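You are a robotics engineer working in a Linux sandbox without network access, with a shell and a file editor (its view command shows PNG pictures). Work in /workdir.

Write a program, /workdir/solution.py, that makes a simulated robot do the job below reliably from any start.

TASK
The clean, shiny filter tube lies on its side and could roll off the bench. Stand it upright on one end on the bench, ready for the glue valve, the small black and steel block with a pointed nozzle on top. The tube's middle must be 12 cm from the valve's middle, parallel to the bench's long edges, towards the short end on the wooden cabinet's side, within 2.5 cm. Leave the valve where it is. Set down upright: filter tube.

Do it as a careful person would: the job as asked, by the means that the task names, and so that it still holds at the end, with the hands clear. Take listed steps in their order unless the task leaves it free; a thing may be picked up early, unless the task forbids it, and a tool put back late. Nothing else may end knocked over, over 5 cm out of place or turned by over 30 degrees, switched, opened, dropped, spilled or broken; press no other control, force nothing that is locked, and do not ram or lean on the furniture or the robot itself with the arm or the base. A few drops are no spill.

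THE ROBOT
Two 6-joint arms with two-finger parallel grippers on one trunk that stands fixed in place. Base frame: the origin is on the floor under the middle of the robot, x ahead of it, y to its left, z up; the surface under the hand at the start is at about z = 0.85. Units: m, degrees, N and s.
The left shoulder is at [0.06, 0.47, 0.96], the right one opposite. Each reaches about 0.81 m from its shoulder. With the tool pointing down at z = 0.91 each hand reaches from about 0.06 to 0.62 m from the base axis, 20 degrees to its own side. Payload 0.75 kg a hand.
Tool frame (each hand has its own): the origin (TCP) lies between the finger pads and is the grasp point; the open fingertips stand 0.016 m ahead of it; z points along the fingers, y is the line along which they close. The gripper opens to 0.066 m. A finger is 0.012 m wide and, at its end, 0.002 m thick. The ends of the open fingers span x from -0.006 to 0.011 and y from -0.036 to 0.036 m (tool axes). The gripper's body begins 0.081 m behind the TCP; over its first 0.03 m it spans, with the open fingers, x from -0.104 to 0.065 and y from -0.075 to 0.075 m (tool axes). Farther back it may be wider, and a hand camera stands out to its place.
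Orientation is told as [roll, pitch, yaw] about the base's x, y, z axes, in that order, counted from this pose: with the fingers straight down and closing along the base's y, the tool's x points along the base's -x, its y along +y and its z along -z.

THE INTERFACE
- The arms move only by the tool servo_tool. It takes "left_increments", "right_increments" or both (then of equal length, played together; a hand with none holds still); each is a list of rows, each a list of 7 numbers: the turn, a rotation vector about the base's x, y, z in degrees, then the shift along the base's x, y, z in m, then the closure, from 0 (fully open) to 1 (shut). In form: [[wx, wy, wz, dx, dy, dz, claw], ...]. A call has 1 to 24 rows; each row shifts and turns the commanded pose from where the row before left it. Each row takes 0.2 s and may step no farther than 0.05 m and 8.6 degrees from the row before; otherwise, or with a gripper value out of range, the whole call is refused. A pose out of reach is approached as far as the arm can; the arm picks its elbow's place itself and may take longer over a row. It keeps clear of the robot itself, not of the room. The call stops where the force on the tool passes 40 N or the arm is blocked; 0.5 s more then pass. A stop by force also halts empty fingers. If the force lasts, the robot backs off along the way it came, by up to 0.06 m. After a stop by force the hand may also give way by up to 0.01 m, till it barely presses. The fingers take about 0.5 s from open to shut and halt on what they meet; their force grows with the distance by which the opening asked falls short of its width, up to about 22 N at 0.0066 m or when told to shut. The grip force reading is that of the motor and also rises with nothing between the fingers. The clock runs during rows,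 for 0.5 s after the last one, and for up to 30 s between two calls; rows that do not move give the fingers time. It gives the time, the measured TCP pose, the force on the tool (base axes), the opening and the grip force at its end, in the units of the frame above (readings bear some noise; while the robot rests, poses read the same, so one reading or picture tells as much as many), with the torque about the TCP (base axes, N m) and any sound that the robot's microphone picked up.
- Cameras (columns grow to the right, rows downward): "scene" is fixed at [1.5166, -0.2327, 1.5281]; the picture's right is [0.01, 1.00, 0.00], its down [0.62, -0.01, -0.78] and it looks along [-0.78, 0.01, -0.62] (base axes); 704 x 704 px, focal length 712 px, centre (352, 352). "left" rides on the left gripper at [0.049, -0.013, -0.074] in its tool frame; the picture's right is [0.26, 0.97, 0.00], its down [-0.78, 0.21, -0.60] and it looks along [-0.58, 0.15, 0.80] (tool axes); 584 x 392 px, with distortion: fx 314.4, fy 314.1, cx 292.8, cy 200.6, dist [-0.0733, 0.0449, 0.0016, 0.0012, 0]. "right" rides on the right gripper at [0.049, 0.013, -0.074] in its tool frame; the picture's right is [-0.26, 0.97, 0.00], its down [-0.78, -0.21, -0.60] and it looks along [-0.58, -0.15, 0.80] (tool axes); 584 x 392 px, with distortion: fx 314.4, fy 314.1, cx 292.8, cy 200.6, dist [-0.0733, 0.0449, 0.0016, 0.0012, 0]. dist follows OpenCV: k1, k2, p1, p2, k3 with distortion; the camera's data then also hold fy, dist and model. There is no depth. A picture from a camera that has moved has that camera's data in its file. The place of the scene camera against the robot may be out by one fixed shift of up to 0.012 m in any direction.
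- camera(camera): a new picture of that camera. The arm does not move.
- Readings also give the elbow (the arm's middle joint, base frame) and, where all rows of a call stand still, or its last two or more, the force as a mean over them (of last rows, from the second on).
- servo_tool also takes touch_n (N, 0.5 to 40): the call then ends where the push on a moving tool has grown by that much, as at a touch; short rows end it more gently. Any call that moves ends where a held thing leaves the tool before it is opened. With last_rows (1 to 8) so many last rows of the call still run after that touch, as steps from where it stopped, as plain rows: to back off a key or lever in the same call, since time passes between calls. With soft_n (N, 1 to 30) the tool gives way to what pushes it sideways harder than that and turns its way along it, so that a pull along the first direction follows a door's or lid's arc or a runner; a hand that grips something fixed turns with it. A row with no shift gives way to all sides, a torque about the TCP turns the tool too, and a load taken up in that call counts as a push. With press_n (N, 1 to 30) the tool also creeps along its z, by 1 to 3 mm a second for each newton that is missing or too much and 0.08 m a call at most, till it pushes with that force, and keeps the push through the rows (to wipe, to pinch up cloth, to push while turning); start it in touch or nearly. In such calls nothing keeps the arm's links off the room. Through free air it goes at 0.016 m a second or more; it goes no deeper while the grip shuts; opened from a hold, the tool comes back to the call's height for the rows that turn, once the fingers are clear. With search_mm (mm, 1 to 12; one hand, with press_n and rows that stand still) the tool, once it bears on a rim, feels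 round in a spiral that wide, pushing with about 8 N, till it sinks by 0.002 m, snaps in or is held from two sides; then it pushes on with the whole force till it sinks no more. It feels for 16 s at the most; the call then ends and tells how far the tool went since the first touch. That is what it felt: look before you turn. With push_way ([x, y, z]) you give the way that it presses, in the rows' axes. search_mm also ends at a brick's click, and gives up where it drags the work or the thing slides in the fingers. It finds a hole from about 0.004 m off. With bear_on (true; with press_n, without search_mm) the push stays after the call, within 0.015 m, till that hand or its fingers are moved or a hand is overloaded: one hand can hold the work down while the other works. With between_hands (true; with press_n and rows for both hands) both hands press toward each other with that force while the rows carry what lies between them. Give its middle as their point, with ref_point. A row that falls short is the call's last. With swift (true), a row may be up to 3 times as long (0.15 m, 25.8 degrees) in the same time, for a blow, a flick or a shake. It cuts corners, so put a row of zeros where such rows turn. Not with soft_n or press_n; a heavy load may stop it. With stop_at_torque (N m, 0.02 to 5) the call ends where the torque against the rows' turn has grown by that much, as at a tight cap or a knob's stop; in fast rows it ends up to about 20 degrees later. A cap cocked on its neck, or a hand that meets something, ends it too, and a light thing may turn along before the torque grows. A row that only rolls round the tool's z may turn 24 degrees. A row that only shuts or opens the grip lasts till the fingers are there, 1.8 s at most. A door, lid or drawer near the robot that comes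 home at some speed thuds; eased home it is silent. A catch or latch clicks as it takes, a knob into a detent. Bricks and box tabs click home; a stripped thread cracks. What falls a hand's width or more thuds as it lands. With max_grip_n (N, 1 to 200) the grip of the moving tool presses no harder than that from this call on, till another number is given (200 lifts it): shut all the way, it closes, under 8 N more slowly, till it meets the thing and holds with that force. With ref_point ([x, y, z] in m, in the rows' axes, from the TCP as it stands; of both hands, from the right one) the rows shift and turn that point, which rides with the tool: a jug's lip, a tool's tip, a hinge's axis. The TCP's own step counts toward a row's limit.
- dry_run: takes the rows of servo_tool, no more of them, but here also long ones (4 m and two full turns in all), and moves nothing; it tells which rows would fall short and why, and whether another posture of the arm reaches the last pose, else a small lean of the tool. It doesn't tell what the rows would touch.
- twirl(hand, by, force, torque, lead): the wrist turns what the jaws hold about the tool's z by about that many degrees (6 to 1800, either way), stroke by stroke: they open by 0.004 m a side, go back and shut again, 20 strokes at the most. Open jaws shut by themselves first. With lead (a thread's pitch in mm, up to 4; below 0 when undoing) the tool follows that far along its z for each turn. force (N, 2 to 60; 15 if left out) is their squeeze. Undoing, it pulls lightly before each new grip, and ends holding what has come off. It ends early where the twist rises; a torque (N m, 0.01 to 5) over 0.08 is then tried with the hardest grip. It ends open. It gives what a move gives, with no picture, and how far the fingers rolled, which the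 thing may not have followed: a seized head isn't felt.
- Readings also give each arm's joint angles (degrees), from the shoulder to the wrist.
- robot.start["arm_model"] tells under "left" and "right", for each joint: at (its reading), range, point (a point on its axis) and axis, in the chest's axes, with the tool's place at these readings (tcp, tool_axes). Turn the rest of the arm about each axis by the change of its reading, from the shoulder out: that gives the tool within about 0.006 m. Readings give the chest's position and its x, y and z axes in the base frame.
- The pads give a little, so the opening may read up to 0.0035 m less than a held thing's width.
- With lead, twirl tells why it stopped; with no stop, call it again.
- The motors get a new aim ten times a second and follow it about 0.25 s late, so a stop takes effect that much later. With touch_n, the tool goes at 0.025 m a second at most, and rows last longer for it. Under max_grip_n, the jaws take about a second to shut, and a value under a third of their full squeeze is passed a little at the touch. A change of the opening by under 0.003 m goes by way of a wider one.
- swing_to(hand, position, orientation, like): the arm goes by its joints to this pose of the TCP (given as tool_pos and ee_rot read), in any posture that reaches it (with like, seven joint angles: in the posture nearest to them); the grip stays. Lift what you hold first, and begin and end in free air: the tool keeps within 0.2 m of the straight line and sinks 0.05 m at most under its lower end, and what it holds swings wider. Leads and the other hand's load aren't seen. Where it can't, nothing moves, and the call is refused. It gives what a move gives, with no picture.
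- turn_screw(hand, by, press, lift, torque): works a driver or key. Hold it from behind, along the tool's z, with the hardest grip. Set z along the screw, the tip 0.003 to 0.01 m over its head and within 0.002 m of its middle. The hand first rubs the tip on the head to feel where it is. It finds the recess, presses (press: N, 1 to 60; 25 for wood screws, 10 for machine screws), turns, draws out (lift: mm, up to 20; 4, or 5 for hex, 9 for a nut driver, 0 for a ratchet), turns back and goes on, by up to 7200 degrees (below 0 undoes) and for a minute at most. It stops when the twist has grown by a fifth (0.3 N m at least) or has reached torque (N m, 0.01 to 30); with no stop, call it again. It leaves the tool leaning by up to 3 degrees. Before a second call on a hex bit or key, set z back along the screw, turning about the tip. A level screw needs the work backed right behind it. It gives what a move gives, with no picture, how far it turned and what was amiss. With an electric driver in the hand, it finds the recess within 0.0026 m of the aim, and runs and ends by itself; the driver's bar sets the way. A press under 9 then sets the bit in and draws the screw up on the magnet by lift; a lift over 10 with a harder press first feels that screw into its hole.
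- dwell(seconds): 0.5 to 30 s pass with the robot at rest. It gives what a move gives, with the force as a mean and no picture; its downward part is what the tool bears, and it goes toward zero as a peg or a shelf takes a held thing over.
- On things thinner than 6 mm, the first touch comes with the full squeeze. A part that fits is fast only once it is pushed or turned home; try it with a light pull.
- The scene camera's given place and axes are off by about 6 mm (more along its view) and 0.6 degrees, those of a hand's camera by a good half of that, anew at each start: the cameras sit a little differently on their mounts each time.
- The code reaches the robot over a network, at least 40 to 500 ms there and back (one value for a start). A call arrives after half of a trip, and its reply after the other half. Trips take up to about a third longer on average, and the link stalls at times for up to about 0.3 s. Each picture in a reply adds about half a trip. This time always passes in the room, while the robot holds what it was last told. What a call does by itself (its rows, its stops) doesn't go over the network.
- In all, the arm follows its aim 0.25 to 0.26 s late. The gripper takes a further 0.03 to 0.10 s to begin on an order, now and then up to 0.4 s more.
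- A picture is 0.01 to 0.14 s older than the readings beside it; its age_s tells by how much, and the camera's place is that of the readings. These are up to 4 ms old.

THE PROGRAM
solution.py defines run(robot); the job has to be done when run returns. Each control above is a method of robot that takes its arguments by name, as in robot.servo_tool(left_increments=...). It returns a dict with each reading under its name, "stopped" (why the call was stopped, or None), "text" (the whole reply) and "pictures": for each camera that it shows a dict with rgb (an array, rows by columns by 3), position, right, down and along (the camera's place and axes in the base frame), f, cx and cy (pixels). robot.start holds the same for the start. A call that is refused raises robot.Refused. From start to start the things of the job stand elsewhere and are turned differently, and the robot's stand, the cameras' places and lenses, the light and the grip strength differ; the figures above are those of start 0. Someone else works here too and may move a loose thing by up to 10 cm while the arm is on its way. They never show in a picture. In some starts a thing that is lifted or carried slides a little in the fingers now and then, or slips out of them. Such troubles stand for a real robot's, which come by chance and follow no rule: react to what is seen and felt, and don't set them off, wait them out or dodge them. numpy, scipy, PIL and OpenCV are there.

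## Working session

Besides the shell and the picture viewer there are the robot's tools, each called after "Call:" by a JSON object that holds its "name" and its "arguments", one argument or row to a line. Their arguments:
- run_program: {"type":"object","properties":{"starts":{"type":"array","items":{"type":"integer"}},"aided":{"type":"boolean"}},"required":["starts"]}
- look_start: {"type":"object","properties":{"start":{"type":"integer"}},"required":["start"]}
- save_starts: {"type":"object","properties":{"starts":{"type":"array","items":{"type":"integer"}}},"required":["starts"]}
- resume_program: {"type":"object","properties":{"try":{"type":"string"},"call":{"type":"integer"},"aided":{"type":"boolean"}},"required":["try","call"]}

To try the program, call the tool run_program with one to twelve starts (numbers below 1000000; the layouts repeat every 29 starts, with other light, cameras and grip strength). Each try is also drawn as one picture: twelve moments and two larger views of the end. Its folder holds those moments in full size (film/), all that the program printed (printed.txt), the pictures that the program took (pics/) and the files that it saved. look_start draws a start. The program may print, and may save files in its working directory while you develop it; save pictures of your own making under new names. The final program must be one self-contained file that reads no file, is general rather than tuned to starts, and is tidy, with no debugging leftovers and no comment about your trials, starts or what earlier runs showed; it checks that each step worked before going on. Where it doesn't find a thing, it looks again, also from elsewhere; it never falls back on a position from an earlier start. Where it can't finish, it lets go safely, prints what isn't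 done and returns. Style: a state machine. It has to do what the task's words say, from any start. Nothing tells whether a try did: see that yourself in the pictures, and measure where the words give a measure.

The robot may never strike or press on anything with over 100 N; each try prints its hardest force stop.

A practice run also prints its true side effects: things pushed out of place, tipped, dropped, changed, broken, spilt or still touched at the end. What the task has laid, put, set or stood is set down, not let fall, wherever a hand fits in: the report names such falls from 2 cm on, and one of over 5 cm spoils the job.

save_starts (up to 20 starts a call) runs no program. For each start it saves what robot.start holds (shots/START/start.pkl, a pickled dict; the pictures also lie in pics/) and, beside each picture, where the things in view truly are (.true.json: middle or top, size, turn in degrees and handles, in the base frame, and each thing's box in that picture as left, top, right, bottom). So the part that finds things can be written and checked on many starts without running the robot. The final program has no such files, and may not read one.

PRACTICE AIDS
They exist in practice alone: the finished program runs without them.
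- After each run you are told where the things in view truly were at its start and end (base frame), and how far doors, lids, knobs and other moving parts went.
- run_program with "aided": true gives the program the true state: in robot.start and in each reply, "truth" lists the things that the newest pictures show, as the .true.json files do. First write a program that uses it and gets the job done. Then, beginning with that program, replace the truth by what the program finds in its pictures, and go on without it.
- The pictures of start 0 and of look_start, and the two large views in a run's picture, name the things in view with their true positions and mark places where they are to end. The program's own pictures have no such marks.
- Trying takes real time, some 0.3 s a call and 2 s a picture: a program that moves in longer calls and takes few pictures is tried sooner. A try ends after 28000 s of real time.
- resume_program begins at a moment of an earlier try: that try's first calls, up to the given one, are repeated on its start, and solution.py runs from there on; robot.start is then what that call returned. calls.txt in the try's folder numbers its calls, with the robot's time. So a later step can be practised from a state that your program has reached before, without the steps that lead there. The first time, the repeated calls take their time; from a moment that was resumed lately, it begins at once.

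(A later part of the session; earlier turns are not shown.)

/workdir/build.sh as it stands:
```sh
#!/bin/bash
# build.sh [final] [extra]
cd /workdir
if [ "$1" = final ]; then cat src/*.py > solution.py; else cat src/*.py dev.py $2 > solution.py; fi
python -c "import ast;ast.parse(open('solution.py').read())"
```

Call:
{"name": "run_program", "arguments": {
  "starts": [219,210,206,220,226,230,212,215],
  "aided": true
}}

```text
start 219: the program ran to its end; ended at 150 s after 141 calls; force stops 0; side effects: none; picture: runs/023_start219/film.png
truly, at the start (base frame, m): filter screen middle [0.443, 0.12, 0.864], turned -90.0 degrees; bench middle top [0.8, -0.13, 0.85], turned -90.0 degrees; glue valve nozzle middle [0.589, -0.126, 0.935], turned -90.0 degrees; glue valve middle [0.589, -0.125, 0.886], turned -90.0 degrees
truly, at the end (base frame, m): filter screen middle [0.595, -0.012, 0.907], turned -37.0 degrees; bench middle top [0.8, -0.13, 0.85], turned -90.0 degrees; parts scale tare button middle [0.524, -0.6, 0.869], slid to -0.0 (shut 0.0, open 0.002)
truly, parts that move: parts scale tare button slides from 0 (shut) to 2 (open) mm: -0 at the start, -0 to -0 on the way, -0 at the end; discs drawer slides from 0 (shut) to 190 (open) mm: 0 at the start, 0 to 0 on the way, 0 at the end; needle case lid turns from 0 (shut) to 170 (open) degrees: -0 at the start, -0 to -0 on the way, -0 at the end; seals drawer slides from 0 (shut) to 190 (open) mm: 0 at the start, 0 to 0 on the way, 0 at the end; needle case lid turns from 0 (shut) to 170 (open) degrees: -0 at the start, -0 to -0 on the way, -0 at the end; needle case lid turns from 0 (shut) to 170 (open) degrees: -0 at the start, -0 to -0 on the way, -0 at the end; nozzle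 case lid turns from 0 (shut) to 170 (open) degrees: -0 at the start, -0 to -0 on the way, -0 at the end; needle case lid turns from 0 (shut) to 170 (open) degrees: -0 at the start, -0 to -0 on the way, -0 at the end
Done: the filter tube stands 7 mm from its place beside the valve.
surv plan appr plan appr plan appr plan appr alig grip carr set_ rele surv plan !the tube or its place is out of reach reco surv plan appr alig grip carr set_ insp carr set_ insp rele surv

start 210: the program ran to its end; ended at 175 s after 127 calls; force stops 0; side effects: none; picture: runs/023_start210/film.png
truly, at the start (base frame, m): filter screen middle [0.493, 0.12, 0.864], turned -90.0 degrees; bench middle top [0.85, -0.13, 0.85], turned -90.0 degrees; glue valve nozzle middle [0.621, -0.052, 0.935], turned -90.0 degrees; glue valve middle [0.621, -0.051, 0.886], turned -90.0 degrees
truly, at the end (base frame, m): filter screen middle [0.624, 0.072, 0.907], turned 49.0 degrees; bench middle top [0.85, -0.13, 0.85], turned -90.0 degrees
truly, parts that move: discs drawer slides from 0 (shut) to 190 (open) mm: 0 at the start, 0 to 0 on the way, 0 at the end; seals drawer slides from 0 (shut) to 190 (open) mm: 0 at the start, 0 to 0 on the way, 0 at the end; needle case lid turns from 0 (shut) to 170 (open) degrees: -0 at the start, -0 to -0 on the way, -0 at the end; screens drawer slides from 0 (shut) to 190 (open) mm: 0 at the start, 0 to 0 on the way, 0 at the end; coils drawer slides from 0 (shut) to 190 (open) mm: 0 at the start, 0 to 0 on the way, 0 at the end; nozzle case lid turns from 0 (shut) to 170 (open) degrees: -0 at the start, -0 to -0 on the way, -0 at the end; needle case lid turns from 0 (shut) to 170 (open) degrees: -0 at the start,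 -0 to -0 on the way, -0 at the end; needle case lid turns from 0 (shut) to 170 (open) degrees: -0 at the start, -0 to -0 on the way, -0 at the end
Done: the filter tube stands 9 mm from its place beside the valve.
surv plan appr plan appr alig grip carr set_ rele surv plan appr alig grip carr set_ insp carr set_ insp rele surv

start 206: the program ran to its end; ended at 164 s after 129 calls; force stops 0; side effects: none; picture: runs/023_start206/film.png
truly, at the start (base frame, m): filter screen middle [0.493, 0.12, 0.864], turned -90.0 degrees; bench middle top [0.85, -0.13, 0.85], turned -90.0 degrees; glue valve nozzle middle [0.598, -0.086, 0.935], turned -90.0 degrees; glue valve middle [0.598, -0.085, 0.886], turned -90.0 degrees
truly, at the end (base frame, m): filter screen middle [0.599, 0.03, 0.907], turned 68.0 degrees; bench middle top [0.85, -0.13, 0.85], turned -90.0 degrees
truly, parts that move: discs drawer slides from 0 (shut) to 190 (open) mm: 0 at the start, 0 to 0 on the way, 0 at the end; seals drawer slides from 0 (shut) to 190 (open) mm: 0 at the start, 0 to 0 on the way, 0 at the end; needle case lid turns from 0 (shut) to 170 (open) degrees: -0 at the start, -0 to -0 on the way, -0 at the end; needles drawer slides from 0 (shut) to 190 (open) mm: 0 at the start, 0 to 0 on the way, 0 at the end; needle case lid turns from 0 (shut) to 170 (open) degrees: -0 at the start, -0 to -0 on the way, -0 at the end; needle case lid turns from 0 (shut) to 170 (open) degrees: -0 at the start, -0 to -0 on the way, -0 at the end; nozzle case lid turns from 0 (shut) to 170 (open) degrees: -0 at the start, -0 to -0 on the way, -0 at the end
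Done: the filter tube stands 2 mm from its place beside the valve.
surv plan appr alig grip carr set_ rele surv plan appr alig grip carr set_ insp carr set_ insp rele surv

start 220: the program ran to its end; ended at 252 s after 181 calls; force stops 0; side effects: none; picture: runs/023_start220/film.png
truly, at the start (base frame, m): filter screen middle [0.493, 0.17, 0.864], turned -90.0 degrees; bench middle top [0.85, -0.08, 0.85], turned -90.0 degrees; glue valve nozzle middle [0.606, -0.159, 0.935], turned -90.0 degrees; glue valve middle [0.606, -0.158, 0.886], turned -90.0 degrees
truly, at the end (base frame, m): filter screen middle [0.607, -0.042, 0.907], turned 153.0 degrees; bench middle top [0.85, -0.08, 0.85], turned -90.0 degrees
truly, parts that move: parts scale tare button slides from 0 (shut) to 2 (open) mm: -0 at the start, -0 to -0 on the way, -0 at the end; discs drawer slides from 0 (shut) to 190 (open) mm: 0 at the start, 0 to 0 on the way, 0 at the end; seals drawer slides from 0 (shut) to 190 (open) mm: 0 at the start, 0 to 0 on the way, 0 at the end; needle case lid turns from 0 (shut) to 170 (open) degrees: -0 at the start, -0 to -0 on the way, -0 at the end; needles drawer slides from 0 (shut) to 190 (open) mm: 0 at the start, 0 to 0 on the way, 0 at the end; needle case lid turns from 0 (shut) to 170 (open) degrees: -0 at the start, -0 to -0 on the way, -0 at the end; needle case lid turns from 0 (shut) to 170 (open) degrees: -0 at the start, -0 to -0 on the way, -0 at the end; nozzle case lid turns from 0 (shut) to 170 (open) degrees: -0 at the start, -0 to -0 on the way, -0 at the end
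Done: the filter tube stands 4 mm from its place beside the valve.
surv plan appr alig grip carr set_ rele surv plan appr alig grip carr set_ rele surv plan appr plan appr alig grip carr set_ insp carr set_ insp rele surv

start 226: the program ran to its end; ended at 170 s after 157 calls; force stops 0; side effects: none; picture: runs/023_start226/film.png
truly, at the start (base frame, m): filter screen middle [0.443, 0.17, 0.864], turned -90.0 degrees; bench middle top [0.8, -0.08, 0.85], turned -90.0 degrees; glue valve nozzle middle [0.576, -0.053, 0.935], turned -90.0 degrees; glue valve middle [0.576, -0.052, 0.886], turned -90.0 degrees
truly, at the end (base frame, m): filter screen middle [0.577, 0.07, 0.907], turned -167.0 degrees; bench middle top [0.8, -0.08, 0.85], turned -90.0 degrees; parts scale tare button middle [0.524, -0.55, 0.869], slid to -0.0 (shut 0.0, open 0.002)
truly, parts that move: parts scale tare button slides from 0 (shut) to 2 (open) mm: -0 at the start, -0 to -0 on the way, -0 at the end; discs drawer slides from 0 (shut) to 190 (open) mm: 0 at the start, 0 to 0 on the way, 0 at the end; seals drawer slides from 0 (shut) to 190 (open) mm: 0 at the start, 0 to 0 on the way, 0 at the end; needles drawer slides from 0 (shut) to 190 (open) mm: 0 at the start, 0 to 0 on the way, 0 at the end; needle case lid turns from 0 (shut) to 170 (open) degrees: -0 at the start, -0 to -0 on the way, -0 at the end; needle case lid turns from 0 (shut) to 170 (open) degrees: -0 at the start, -0 to -0 on the way, -0 at the end; needle case lid turns from 0 (shut) to 170 (open) degrees: -0 at the start, -0 to -0 on the way, -0 at the end; nozzle case lid turns from 0 (shut) to 170 (open) degrees: -0 at the start, -0 to -0 on the way, -0 at the end
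Done: the filter tube stands 4 mm from its place beside the valve.
surv plan appr plan appr plan appr plan appr alig grip carr set_ rele surv plan appr plan appr alig grip carr !the tube slid in the fingers reco carr set_ insp carr set_ insp rele surv

start 230: the program ran to its end; ended at 143 s after 122 calls; force stops 0; side effects: none; picture: runs/023_start230/film.png
truly, at the start (base frame, m): filter screen middle [0.493, 0.07, 0.864], turned -90.0 degrees; bench middle top [0.85, -0.18, 0.85], turned -90.0 degrees; glue valve nozzle middle [0.523, -0.201, 0.935], turned -90.0 degrees; glue valve middle [0.523, -0.2, 0.886], turned -90.0 degrees
truly, at the end (base frame, m): filter screen middle [0.534, -0.08, 0.907], turned -170.0 degrees; bench middle top [0.85, -0.18, 0.85], turned -90.0 degrees; glue valve nozzle middle [0.523, -0.201, 0.935], turned -90.0 degrees; glue valve middle [0.523, -0.2, 0.886], turned -90.0 degrees
truly, parts that move: discs drawer slides from 0 (shut) to 190 (open) mm: 0 at the start, 0 to 0 on the way, 0 at the end; seals drawer slides from 0 (shut) to 190 (open) mm: 0 at the start, 0 to 0 on the way, 0 at the end; needle case lid turns from 0 (shut) to 170 (open) degrees: -0 at the start, -0 to -0 on the way, -0 at the end; needles drawer slides from 0 (shut) to 190 (open) mm: 0 at the start, 0 to 0 on the way, 0 at the end; needle case lid turns from 0 (shut) to 170 (open) degrees: -0 at the start, -0 to -0 on the way, -0 at the end; needle case lid turns from 0 (shut) to 170 (open) degrees: -0 at the start, -0 to -0 on the way, -0 at the end; nozzle case lid turns from 0 (shut) to 170 (open) degrees: -0 at the start, -0 to -0 on the way, -0 at the end; needle case lid turns from 0 (shut) to 170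 (open) degrees: -0 at the start, -0 to -0 on the way, -0 at the end
Done: the filter tube stands 10 mm from its place beside the valve.
surv plan appr alig grip carr set_ rele surv plan appr alig grip carr set_ insp carr set_ insp rele surv

start 212: the program ran to its end; ended at 132 s after 127 calls; force stops 0; side effects: none; picture: runs/023_start212/film.png
truly, at the start (base frame, m): filter screen middle [0.443, 0.17, 0.864], turned -90.0 degrees; bench middle top [0.8, -0.08, 0.85], turned -90.0 degrees; glue valve nozzle middle [0.505, -0.165, 0.935], turned -90.0 degrees; glue valve middle [0.505, -0.164, 0.886], turned -90.0 degrees
truly, at the end (base frame, m): filter screen middle [0.513, -0.048, 0.907], turned 90.0 degrees; bench middle top [0.8, -0.08, 0.85], turned -90.0 degrees; glue valve nozzle middle [0.505, -0.165, 0.935], turned -90.0 degrees; glue valve middle [0.505, -0.164, 0.886], turned -90.0 degrees; parts scale tare button middle [0.524, -0.55, 0.869], slid to -0.0 (shut 0.0, open 0.002)
truly, parts that move: parts scale tare button slides from 0 (shut) to 2 (open) mm: -0 at the start, -0 to -0 on the way, -0 at the end; discs drawer slides from 0 (shut) to 190 (open) mm: 0 at the start, 0 to 0 on the way, 0 at the end; seals drawer slides from 0 (shut) to 190 (open) mm: 0 at the start, 0 to 0 on the way, 0 at the end; needle case lid turns from 0 (shut) to 170 (open) degrees: -0 at the start, -0 to -0 on the way, -0 at the end; needle case lid turns from 0 (shut) to 170 (open) degrees: -0 at the start, -0 to -0 on the way, -0 at the end; needle case lid turns from 0 (shut) to 170 (open) degrees: -0 at the start, -0 to -0 on the way, -0 at the end; needle case lid turns from 0 (shut) to 170 (open) degrees: -0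 at the start, -0 to -0 on the way, -0 at the end; nozzle case lid turns from 0 (shut) to 170 (open) degrees: -0 at the start, -0 to -0 on the way, -0 at the end
Done: the filter tube stands 9 mm from its place beside the valve.
surv plan appr plan appr alig grip carr set_ rele surv plan appr plan appr alig grip carr set_ insp carr set_ insp rele surv

start 215: the program ran to its end; ended at 187 s after 137 calls; force stops 0; side effects: none; picture: runs/023_start215/film.png
truly, at the start (base frame, m): filter screen middle [0.443, 0.12, 0.864], turned -90.0 degrees; bench middle top [0.8, -0.13, 0.85], turned -90.0 degrees; glue valve nozzle middle [0.583, -0.113, 0.935], turned -90.0 degrees; glue valve middle [0.583, -0.112, 0.886], turned -90.0 degrees
truly, at the end (base frame, m): filter screen middle [0.584, 0.004, 0.907], turned 68.0 degrees; bench middle top [0.8, -0.13, 0.85], turned -90.0 degrees; parts scale tare button middle [0.524, -0.6, 0.869], slid to -0.0 (shut 0.0, open 0.002)
truly, parts that move: parts scale tare button slides from 0 (shut) to 2 (open) mm: -0 at the start, -0 to -0 on the way, -0 at the end; discs drawer slides from 0 (shut) to 190 (open) mm: 0 at the start, 0 to 0 on the way, 0 at the end; seals drawer slides from 0 (shut) to 190 (open) mm: 0 at the start, 0 to 0 on the way, 0 at the end; needle case lid turns from 0 (shut) to 170 (open) degrees: -0 at the start, -0 to -0 on the way, -0 at the end; needles drawer slides from 0 (shut) to 190 (open) mm: 0 at the start, 0 to 0 on the way, 0 at the end; returns drawer slides from 0 (shut) to 190 (open) mm: 0 at the start, 0 to 0 on the way, 0 at the end; needle case lid turns from 0 (shut) to 170 (open) degrees: -0 at the start, -0 to -0 on the way, -0 at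 the end; needle case lid turns from 0 (shut) to 170 (open) degrees: -0 at the start, -0 to -0 on the way, -0 at the end
Done: the filter tube stands 4 mm from its place beside the valve.
surv plan appr plan appr alig grip carr set_ rele surv plan appr plan appr alig grip carr set_ insp carr set_ insp rele surv
```

```bash
cd /workdir; ./build.sh; grep -c TWEAK solution.py
```

```text
1
```

Call:
{"name": "run_program", "arguments": {
  "starts": [300,301,302,303,304,305,306,307,308,309,310,311],
  "aided": true
}}

```text
start 300: the program ran to its end; ended at 151 s after 136 calls; force stops 0; side effects: none; picture: runs/024_start300/film.png
truly, at the start (base frame, m): filter screen middle [0.493, 0.12, 0.864], turned -90.0 degrees; bench middle top [0.85, -0.13, 0.85], turned -90.0 degrees; glue valve nozzle middle [0.579, -0.288, 0.935], turned -90.0 degrees; glue valve middle [0.579, -0.287, 0.886], turned -90.0 degrees
truly, at the end (base frame, m): filter screen middle [0.582, -0.162, 0.907], turned 106.0 degrees; bench middle top [0.85, -0.13, 0.85], turned -90.0 degrees; glue valve nozzle middle [0.579, -0.288, 0.935], turned -90.0 degrees; glue valve middle [0.579, -0.287, 0.886], turned -90.0 degrees
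truly, parts that move: discs drawer slides from 0 (shut) to 190 (open) mm: 0 at the start, 0 to 0 on the way, 0 at the end; seals drawer slides from 0 (shut) to 190 (open) mm: 0 at the start, 0 to 0 on the way, 0 at the end; needle case lid turns from 0 (shut) to 170 (open) degrees: -0 at the start, -0 to -0 on the way, -0 at the end; needle case lid turns from 0 (shut) to 170 (open) degrees: -0 at the start, -0 to -0 on the way, -0 at the end; needle case lid turns from 0 (shut) to 170 (open) degrees: -0 at the start, -0 to -0 on the way, -0 at the end; nozzle case lid turns from 0 (shut) to 170 (open) degrees: -0 at the start, -0 to -0 on the way, -0 at the end; needle case lid turns from 0 (shut) to 170 (open) degrees: -0 at the start, -0 to -0 on the way, -0 at the end; nozzle case lid turns from 0 (shut) to 170 (open) degrees: -0 at the start, -0 to -0 on the way, -0 at the end
Done: the filter tube stands 2 mm from its place beside the valve.
surv plan appr alig plan appr alig grip carr set_ rele surv plan appr alig grip carr set_ insp carr set_ insp rele surv

start 301: the program ran to its end; ended at 181 s after 151 calls; force stops 0; side effects: none; picture: runs/024_start301/film.png
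truly, at the start (base frame, m): filter screen middle [0.443, 0.12, 0.864], turned -90.0 degrees; bench middle top [0.8, -0.13, 0.85], turned -90.0 degrees; glue valve nozzle middle [0.615, -0.241, 0.935], turned -90.0 degrees; glue valve middle [0.615, -0.24, 0.886], turned -90.0 degrees
truly, at the end (base frame, m): filter screen middle [0.617, -0.124, 0.907], turned 151.0 degrees; bench middle top [0.8, -0.13, 0.85], turned -90.0 degrees; parts scale tare button middle [0.524, -0.6, 0.869], slid to -0.0 (shut 0.0, open 0.002); glue valve nozzle middle [0.615, -0.241, 0.935], turned -90.0 degrees
truly, parts that move: parts scale tare button slides from 0 (shut) to 2 (open) mm: -0 at the start, -0 to -0 on the way, -0 at the end; discs drawer slides from 0 (shut) to 190 (open) mm: 0 at the start, 0 to 0 on the way, 0 at the end; seals drawer slides from 0 (shut) to 190 (open) mm: 0 at the start, 0 to 0 on the way, 0 at the end; needle case lid turns from 0 (shut) to 170 (open) degrees: -0 at the start, -0 to -0 on the way, -0 at the end; needle case lid turns from 0 (shut) to 170 (open) degrees: -0 at the start, -0 to -0 on the way, -0 at the end; needle case lid turns from 0 (shut) to 170 (open) degrees: -0 at the start, -0 to -0 on the way, -0 at the end; needle case lid turns from 0 (shut) to 170 (open) degrees: -0 at the start, -0 to -0 on the way, -0 at the end; nozzle case lid turns from 0 (shut) to 170 (open) degrees: -0 at the start, -0 to -0 on the way, -0 at the end
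Done: the filter tube stands 2 mm from its place beside the valve.
surv plan appr plan appr alig grip carr set_ rele surv plan appr alig grip carr !the tube is not in the fingers reco surv plan appr alig grip carr set_ insp carr set_ insp rele surv

start 302: the program ran to its end; ended at 84 s after 79 calls; force stops 0; side effects: none; picture: runs/024_start302/film.png
truly, at the start (base frame, m): filter screen middle [0.443, 0.12, 0.864], turned -90.0 degrees; bench middle top [0.8, -0.13, 0.85], turned -90.0 degrees; rubber stamp middle [0.52, 0.78, 0.889], turned -85.0 degrees; glue valve nozzle middle [0.583, -0.113, 0.935], turned -90.0 degrees; glue valve middle [0.583, -0.112, 0.886], turned -90.0 degrees; ink pad middle [0.6, 0.645, 0.858], turned -90.0 degrees; stock card middle [0.61, 0.775, 0.85], its own corners [[0.57, 0.837, 0.85], [0.574, 0.71, 0.85], [0.65, 0.713, 0.85], [0.646, 0.84, 0.85]], 100% lying open
truly, at the end (base frame, m): filter screen middle [0.585, 0.001, 0.907], turned 33.0 degrees; bench middle top [0.8, -0.13, 0.85], turned -90.0 degrees; parts scale tare button middle [0.524, -0.6, 0.869], slid to -0.0 (shut 0.0, open 0.002)
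truly, parts that move: parts scale tare button slides from 0 (shut) to 2 (open) mm: -0 at the start, -0 to -0 on the way, -0 at the end; discs drawer slides from 0 (shut) to 190 (open) mm: 0 at the start, 0 to 0 on the way, 0 at the end; seals drawer slides from 0 (shut) to 190 (open) mm: 0 at the start, 0 to 0 on the way, 0 at the end; needle case lid turns from 0 (shut) to 170 (open) degrees: -0 at the start, -0 to -0 on the way, -0 at the end; needle case lid turns from 0 (shut) to 170 (open) degrees: -0 at the start, -0 to -0 on the way, -0 at the end; needle case lid turns from 0 (shut) to 170 (open) degrees: -0 at the start, -0 to -0 on the way, -0 at the end; nozzle case lid turns from 0 (shut) to 170 (open) degrees: -0 at the start, -0 to -0 on the way, -0 at the end; needle case lid turns from 0 (shut) to 170 (open) degrees: -0 at the start, -0 to -0 on the way, -0 at the end
Done: the filter tube stands 4 mm from its place beside the valve.
surv plan appr plan appr alig grip carr set_ insp carr set_ insp rele surv

start 303: the program ran to its end; ended at 66 s after 68 calls; force stops 0; side effects: none; picture: runs/024_start303/film.png
truly, at the start (base frame, m): filter screen middle [0.443, 0.12, 0.864], turned -90.0 degrees; bench middle top [0.8, -0.13, 0.85], turned -90.0 degrees; glue valve nozzle middle [0.505, -0.048, 0.935], turned -90.0 degrees; glue valve middle [0.505, -0.047, 0.886], turned -90.0 degrees
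truly, at the end (base frame, m): filter screen middle [0.509, 0.077, 0.907], turned 5.0 degrees; bench middle top [0.8, -0.13, 0.85], turned -90.0 degrees; parts scale tare button middle [0.524, -0.6, 0.869], slid to -0.0 (shut 0.0, open 0.002); glue valve nozzle middle [0.505, -0.048, 0.935], turned -90.0 degrees
truly, parts that move: parts scale tare button slides from 0 (shut) to 2 (open) mm: -0 at the start, -0 to -0 on the way, -0 at the end; discs drawer slides from 0 (shut) to 190 (open) mm: 0 at the start, 0 to 0 on the way, 0 at the end; seals drawer slides from 0 (shut) to 190 (open) mm: 0 at the start, 0 to 0 on the way, 0 at the end; needle case lid turns from 0 (shut) to 170 (open) degrees: -0 at the start, -0 to -0 on the way, -0 at the end; needles drawer slides from 0 (shut) to 190 (open) mm: 0 at the start, 0 to 0 on the way, 0 at the end; needle case lid turns from 0 (shut) to 170 (open) degrees: -0 at the start, -0 to -0 on the way, -0 at the end; needle case lid turns from 0 (shut) to 170 (open) degrees: -0 at the start, -0 to -0 on the way, -0 at the end; nozzle case lid turns from 0 (shut) to 170 (open) degrees: -0 at the start, -0 to -0 on the way, -0 at the end
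Done: the filter tube stands 4 mm from its place beside the valve.
surv plan appr alig grip carr set_ insp carr set_ insp rele surv

start 304: the program ran to its end; ended at 150 s after 124 calls; force stops 0; side effects: none; picture: runs/024_start304/film.png
truly, at the start (base frame, m): filter screen middle [0.443, 0.12, 0.864], turned -90.0 degrees; bench middle top [0.8, -0.13, 0.85], turned -90.0 degrees; glue valve nozzle middle [0.625, -0.202, 0.935], turned -90.0 degrees; glue valve middle [0.625, -0.201, 0.886], turned -90.0 degrees
truly, at the end (base frame, m): filter screen middle [0.633, -0.085, 0.907], turned 105.0 degrees; bench middle top [0.8, -0.13, 0.85], turned -90.0 degrees
truly, parts that move: discs drawer slides from 0 (shut) to 190 (open) mm: 0 at the start, 0 to 0 on the way, 0 at the end; seals drawer slides from 0 (shut) to 190 (open) mm: 0 at the start, 0 to 0 on the way, 0 at the end; needle case lid turns from 0 (shut) to 170 (open) degrees: -0 at the start, -0 to -0 on the way, -0 at the end; needles drawer slides from 0 (shut) to 190 (open) mm: 0 at the start, 0 to 0 on the way, 0 at the end; needle case lid turns from 0 (shut) to 170 (open) degrees: -0 at the start, -0 to -0 on the way, -0 at the end; needle case lid turns from 0 (shut) to 170 (open) degrees: -0 at the start, -0 to -0 on the way, -0 at the end; needle case lid turns from 0 (shut) to 170 (open) degrees: -0 at the start, -0 to -0 on the way, -0 at the end; nozzle case lid turns from 0 (shut) to 170 (open) degrees: -0 at the start, -0 to -0 on the way, -0 at the end
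Done: the filter tube stands 8 mm from its place beside the valve.
surv plan appr plan appr alig grip carr set_ rele surv plan appr plan appr alig grip carr set_ insp carr set_ insp rele surv

start 305: the program ran to its end; ended at 164 s after 128 calls; force stops 0; side effects: none; picture: runs/024_start305/film.png
truly, at the start (base frame, m): filter screen middle [0.443, 0.12, 0.864], turned -90.0 degrees; bench middle top [0.8, -0.13, 0.85], turned -90.0 degrees; glue valve nozzle middle [0.545, -0.258, 0.935], turned -90.0 degrees; glue valve middle [0.545, -0.257, 0.886], turned -90.0 degrees
truly, at the end (base frame, m): filter screen middle [0.551, -0.142, 0.907], turned 80.0 degrees; bench middle top [0.8, -0.13, 0.85], turned -90.0 degrees; glue valve nozzle middle [0.545, -0.258, 0.935], turned -90.0 degrees; glue valve middle [0.545, -0.257, 0.886], turned -90.0 degrees; parts scale tare button middle [0.524, -0.6, 0.869], slid to -0.0 (shut 0.0, open 0.002)
truly, parts that move: parts scale tare button slides from 0 (shut) to 2 (open) mm: -0 at the start, -0 to -0 on the way, -0 at the end; discs drawer slides from 0 (shut) to 190 (open) mm: 0 at the start, 0 to 0 on the way, 0 at the end; seals drawer slides from 0 (shut) to 190 (open) mm: 0 at the start, 0 to 0 on the way, 0 at the end; needle case lid turns from 0 (shut) to 170 (open) degrees: -0 at the start, -0 to -0 on the way, -0 at the end; needles drawer slides from 0 (shut) to 190 (open) mm: 0 at the start, 0 to 0 on the way, 0 at the end; needle case lid turns from 0 (shut) to 170 (open) degrees: -0 at the start, -0 to -0 on the way, -0 at the end; needle case lid turns from 0 (shut) to 170 (open) degrees: -0 at the start, -0 to -0 on the way, -0 at the end; needle case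 lid turns from 0 (shut) to 170 (open) degrees: -0 at the start, -0 to -0 on the way, -0 at the end
Done: the filter tube stands 8 mm from its place beside the valve.
surv plan appr alig grip carr set_ rele surv plan appr plan appr alig grip carr set_ insp carr set_ insp rele surv

start 306: the program ran to its end; ended at 75 s after 75 calls; force stops 0; side effects: none; picture: runs/024_start306/film.png
truly, at the start (base frame, m): filter screen middle [0.443, 0.12, 0.864], turned -90.0 degrees; bench middle top [0.8, -0.13, 0.85], turned -90.0 degrees; glue valve nozzle middle [0.589, -0.126, 0.935], turned -90.0 degrees; glue valve middle [0.589, -0.125, 0.886], turned -90.0 degrees
truly, at the end (base frame, m): filter screen middle [0.588, -0.009, 0.907], turned 31.0 degrees; bench middle top [0.8, -0.13, 0.85], turned -90.0 degrees; parts scale tare button middle [0.524, -0.6, 0.869], slid to -0.0 (shut 0.0, open 0.002)
truly, parts that move: parts scale tare button slides from 0 (shut) to 2 (open) mm: -0 at the start, -0 to -0 on the way, -0 at the end; discs drawer slides from 0 (shut) to 190 (open) mm: 0 at the start, 0 to 0 on the way, 0 at the end; seals drawer slides from 0 (shut) to 190 (open) mm: 0 at the start, 0 to 0 on the way, 0 at the end; needle case lid turns from 0 (shut) to 170 (open) degrees: -0 at the start, -0 to -0 on the way, -0 at the end; needle case lid turns from 0 (shut) to 170 (open) degrees: -0 at the start, -0 to -0 on the way, -0 at the end; needle case lid turns from 0 (shut) to 170 (open) degrees: -0 at the start, -0 to -0 on the way, -0 at the end; nozzle case lid turns from 0 (shut) to 170 (open) degrees: -0 at the start, -0 to -0 on the way, -0 at the end
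Done: the filter tube stands 2 mm from its place beside the valve.
surv plan appr alig grip carr set_ insp carr set_ insp rele surv

start 307: the program ran to its end; ended at 99 s after 75 calls; force stops 0; side effects: none; picture: runs/024_start307/film.png
truly, at the start (base frame, m): filter screen middle [0.493, 0.17, 0.864], turned -90.0 degrees; bench middle top [0.85, -0.08, 0.85], turned -90.0 degrees; glue valve nozzle middle [0.606, -0.159, 0.935], turned -90.0 degrees; glue valve middle [0.606, -0.158, 0.886], turned -90.0 degrees
truly, at the end (base frame, m): filter screen middle [0.612, -0.044, 0.907], turned 42.0 degrees; bench middle top [0.85, -0.08, 0.85], turned -90.0 degrees; parts scale tare button middle [0.574, -0.55, 0.869], slid to -0.0 (shut 0.0, open 0.002)
truly, parts that move: parts scale tare button slides from 0 (shut) to 2 (open) mm: -0 at the start, -0 to -0 on the way, -0 at the end; discs drawer slides from 0 (shut) to 190 (open) mm: 0 at the start, 0 to 0 on the way, 0 at the end; seals drawer slides from 0 (shut) to 190 (open) mm: 0 at the start, 0 to 0 on the way, 0 at the end; needle case lid turns from 0 (shut) to 170 (open) degrees: -0 at the start, -0 to -0 on the way, -0 at the end; needle case lid turns from 0 (shut) to 170 (open) degrees: -0 at the start, -0 to -0 on the way, -0 at the end; needle case lid turns from 0 (shut) to 170 (open) degrees: -0 at the start, -0 to -0 on the way, -0 at the end; needle case lid turns from 0 (shut) to 170 (open) degrees: -0 at the start, -0 to -0 on the way, -0 at the end; nozzle case lid turns from 0 (shut) to 170 (open) degrees: -0 at the start, -0 to -0 on the way, -0 at the end
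Done: the filter tube stands 6 mm from its place beside the valve.
surv plan appr plan appr alig grip carr set_ insp carr set_ insp rele surv

start 308: the program ran to its end; ended at 85 s after 73 calls; force stops 0; side effects: none; picture: runs/024_start308/film.png
truly, at the start (base frame, m): filter screen middle [0.443, 0.07, 0.864], turned -90.0 degrees; bench middle top [0.8, -0.18, 0.85], turned -90.0 degrees; glue valve nozzle middle [0.518, -0.194, 0.935], turned -90.0 degrees; glue valve middle [0.518, -0.193, 0.886], turned -90.0 degrees
truly, at the end (base frame, m): filter screen middle [0.526, -0.082, 0.907], turned 33.0 degrees; bench middle top [0.8, -0.18, 0.85], turned -90.0 degrees; glue valve nozzle middle [0.518, -0.194, 0.935], turned -90.0 degrees; glue valve middle [0.518, -0.193, 0.886], turned -90.0 degrees
truly, parts that move: discs drawer slides from 0 (shut) to 190 (open) mm: 0 at the start, 0 to 0 on the way, 0 at the end; seals drawer slides from 0 (shut) to 190 (open) mm: 0 at the start, 0 to 0 on the way, 0 at the end; needle case lid turns from 0 (shut) to 170 (open) degrees: -0 at the start, -0 to -0 on the way, -0 at the end; needle case lid turns from 0 (shut) to 170 (open) degrees: -0 at the start, -0 to -0 on the way, -0 at the end; needle case lid turns from 0 (shut) to 170 (open) degrees: -0 at the start, -0 to -0 on the way, -0 at the end; needle case lid turns from 0 (shut) to 170 (open) degrees: -0 at the start, -0 to -0 on the way, -0 at the end; nozzle case lid turns from 0 (shut) to 170 (open) degrees: -0 at the start, -0 to -0 on the way, -0 at the end
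Done: the filter tube stands 10 mm from its place beside the valve.
surv plan appr alig grip carr set_ insp carr set_ insp rele surv

start 309: the program ran to its end; ended at 160 s after 120 calls; force stops 0; side effects: none; picture: runs/024_start309/film.png
truly, at the start (base frame, m): filter screen middle [0.443, 0.07, 0.864], turned -90.0 degrees; bench middle top [0.8, -0.18, 0.85], turned -90.0 degrees; glue valve nozzle middle [0.485, -0.222, 0.935], turned -90.0 degrees; glue valve middle [0.485, -0.221, 0.886], turned -90.0 degrees
truly, at the end (base frame, m): filter screen middle [0.489, -0.108, 0.907], turned 38.0 degrees; bench middle top [0.8, -0.18, 0.85], turned -90.0 degrees; glue valve nozzle middle [0.485, -0.222, 0.935], turned -90.0 degrees; glue valve middle [0.485, -0.221, 0.886], turned -90.0 degrees
truly, parts that move: discs drawer slides from 0 (shut) to 190 (open) mm: 0 at the start, 0 to 0 on the way, 0 at the end; seals drawer slides from 0 (shut) to 190 (open) mm: 0 at the start, 0 to 0 on the way, 0 at the end; needle case lid turns from 0 (shut) to 170 (open) degrees: -0 at the start, -0 to -0 on the way, -0 at the end; needles drawer slides from 0 (shut) to 190 (open) mm: 0 at the start, 0 to 0 on the way, 0 at the end; needle case lid turns from 0 (shut) to 170 (open) degrees: -0 at the start, -0 to -0 on the way, -0 at the end; needle case lid turns from 0 (shut) to 170 (open) degrees: -0 at the start, -0 to -0 on the way, -0 at the end; needle case lid turns from 0 (shut) to 170 (open) degrees: -0 at the start, -0 to -0 on the way, -0 at the end; nozzle case lid turns from 0 (shut) to 170 (open) degrees: -0 at the start, -0 to -0 on the way, -0 at the end
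Done: the filter tube stands 6 mm from its place beside the valve.
surv plan appr plan appr alig grip carr !the tube slid in the fingers reco carr set_ insp carr !the tube slid in the fingers reco carr !the tube slid in the fingers reco carr set_ insp !the tube slid in the fingers reco carr set_ insp rele surv

start 310: the program ran to its end; ended at 65 s after 67 calls; force stops 0; side effects: none; picture: runs/024_start310/film.png
truly, at the start (base frame, m): filter screen middle [0.443, 0.12, 0.864], turned -90.0 degrees; bench middle top [0.8, -0.13, 0.85], turned -90.0 degrees; glue valve nozzle middle [0.475, -0.094, 0.935], turned -90.0 degrees; glue valve middle [0.475, -0.093, 0.886], turned -90.0 degrees
truly, at the end (base frame, m): filter screen middle [0.481, 0.024, 0.907], turned 4.0 degrees; bench middle top [0.8, -0.13, 0.85], turned -90.0 degrees; glue valve nozzle middle [0.475, -0.094, 0.935], turned -90.0 degrees; glue valve middle [0.475, -0.093, 0.886], turned -90.0 degrees; parts scale tare button middle [0.524, -0.6, 0.869], slid to -0.0 (shut 0.0, open 0.002)
truly, parts that move: parts scale tare button slides from 0 (shut) to 2 (open) mm: -0 at the start, -0 to -0 on the way, -0 at the end; discs drawer slides from 0 (shut) to 190 (open) mm: 0 at the start, 0 to 0 on the way, 0 at the end; seals drawer slides from 0 (shut) to 190 (open) mm: 0 at the start, 0 to 0 on the way, 0 at the end; needle case lid turns from 0 (shut) to 170 (open) degrees: -0 at the start, -0 to -0 on the way, -0 at the end; needles drawer slides from 0 (shut) to 190 (open) mm: 0 at the start, 0 to 0 on the way, 0 at the end; needle case lid turns from 0 (shut) to 170 (open) degrees: -0 at the start, -0 to -0 on the way, -0 at the end; needle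 case lid turns from 0 (shut) to 170 (open) degrees: -0 at the start, -0 to -0 on the way, -0 at the end; nozzle case lid turns from 0 (shut) to 170 (open) degrees: -0 at the start, -0 to -0 on the way, -0 at the end
Done: the filter tube stands 5 mm from its place beside the valve.
surv plan appr alig grip carr set_ insp carr set_ insp rele surv

start 311: the program ran to its end; ended at 121 s after 89 calls; force stops 0; side effects: none; picture: runs/024_start311/film.png
truly, at the start (base frame, m): filter screen middle [0.443, 0.17, 0.864], turned -90.0 degrees; bench middle top [0.8, -0.08, 0.85], turned -90.0 degrees; glue valve nozzle middle [0.471, -0.047, 0.935], turned -90.0 degrees; glue valve middle [0.471, -0.046, 0.886], turned -90.0 degrees
truly, at the end (base frame, m): filter screen middle [0.473, 0.075, 0.907], turned -99.0 degrees; bench middle top [0.8, -0.08, 0.85], turned -90.0 degrees; parts scale tare button middle [0.524, -0.55, 0.869], slid to -0.0 (shut 0.0, open 0.002); glue valve nozzle middle [0.471, -0.047, 0.935], turned -90.0 degrees
truly, parts that move: parts scale tare button slides from 0 (shut) to 2 (open) mm: -0 at the start, -0 to -0 on the way, -0 at the end; discs drawer slides from 0 (shut) to 190 (open) mm: 0 at the start, 0 to 0 on the way, 0 at the end; seals drawer slides from 0 (shut) to 190 (open) mm: 0 at the start, 0 to 0 on the way, 0 at the end; needle case lid turns from 0 (shut) to 170 (open) degrees: -0 at the start, -0 to -0 on the way, -0 at the end; needle case lid turns from 0 (shut) to 170 (open) degrees: -0 at the start, -0 to -0 on the way, -0 at the end; needle case lid turns from 0 (shut) to 170 (open) degrees: -0 at the start, -0 to -0 on the way, -0 at the end; nozzle case lid turns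 from 0 (shut) to 170 (open) degrees: -0 at the start, -0 to -0 on the way, -0 at the end; needle case lid turns from 0 (shut) to 170 (open) degrees: -0 at the start, -0 to -0 on the way, -0 at the end
Done: the filter tube stands 2 mm from its place beside the valve.
surv plan appr plan appr plan appr plan appr alig grip carr set_ insp carr set_ insp rele surv
```

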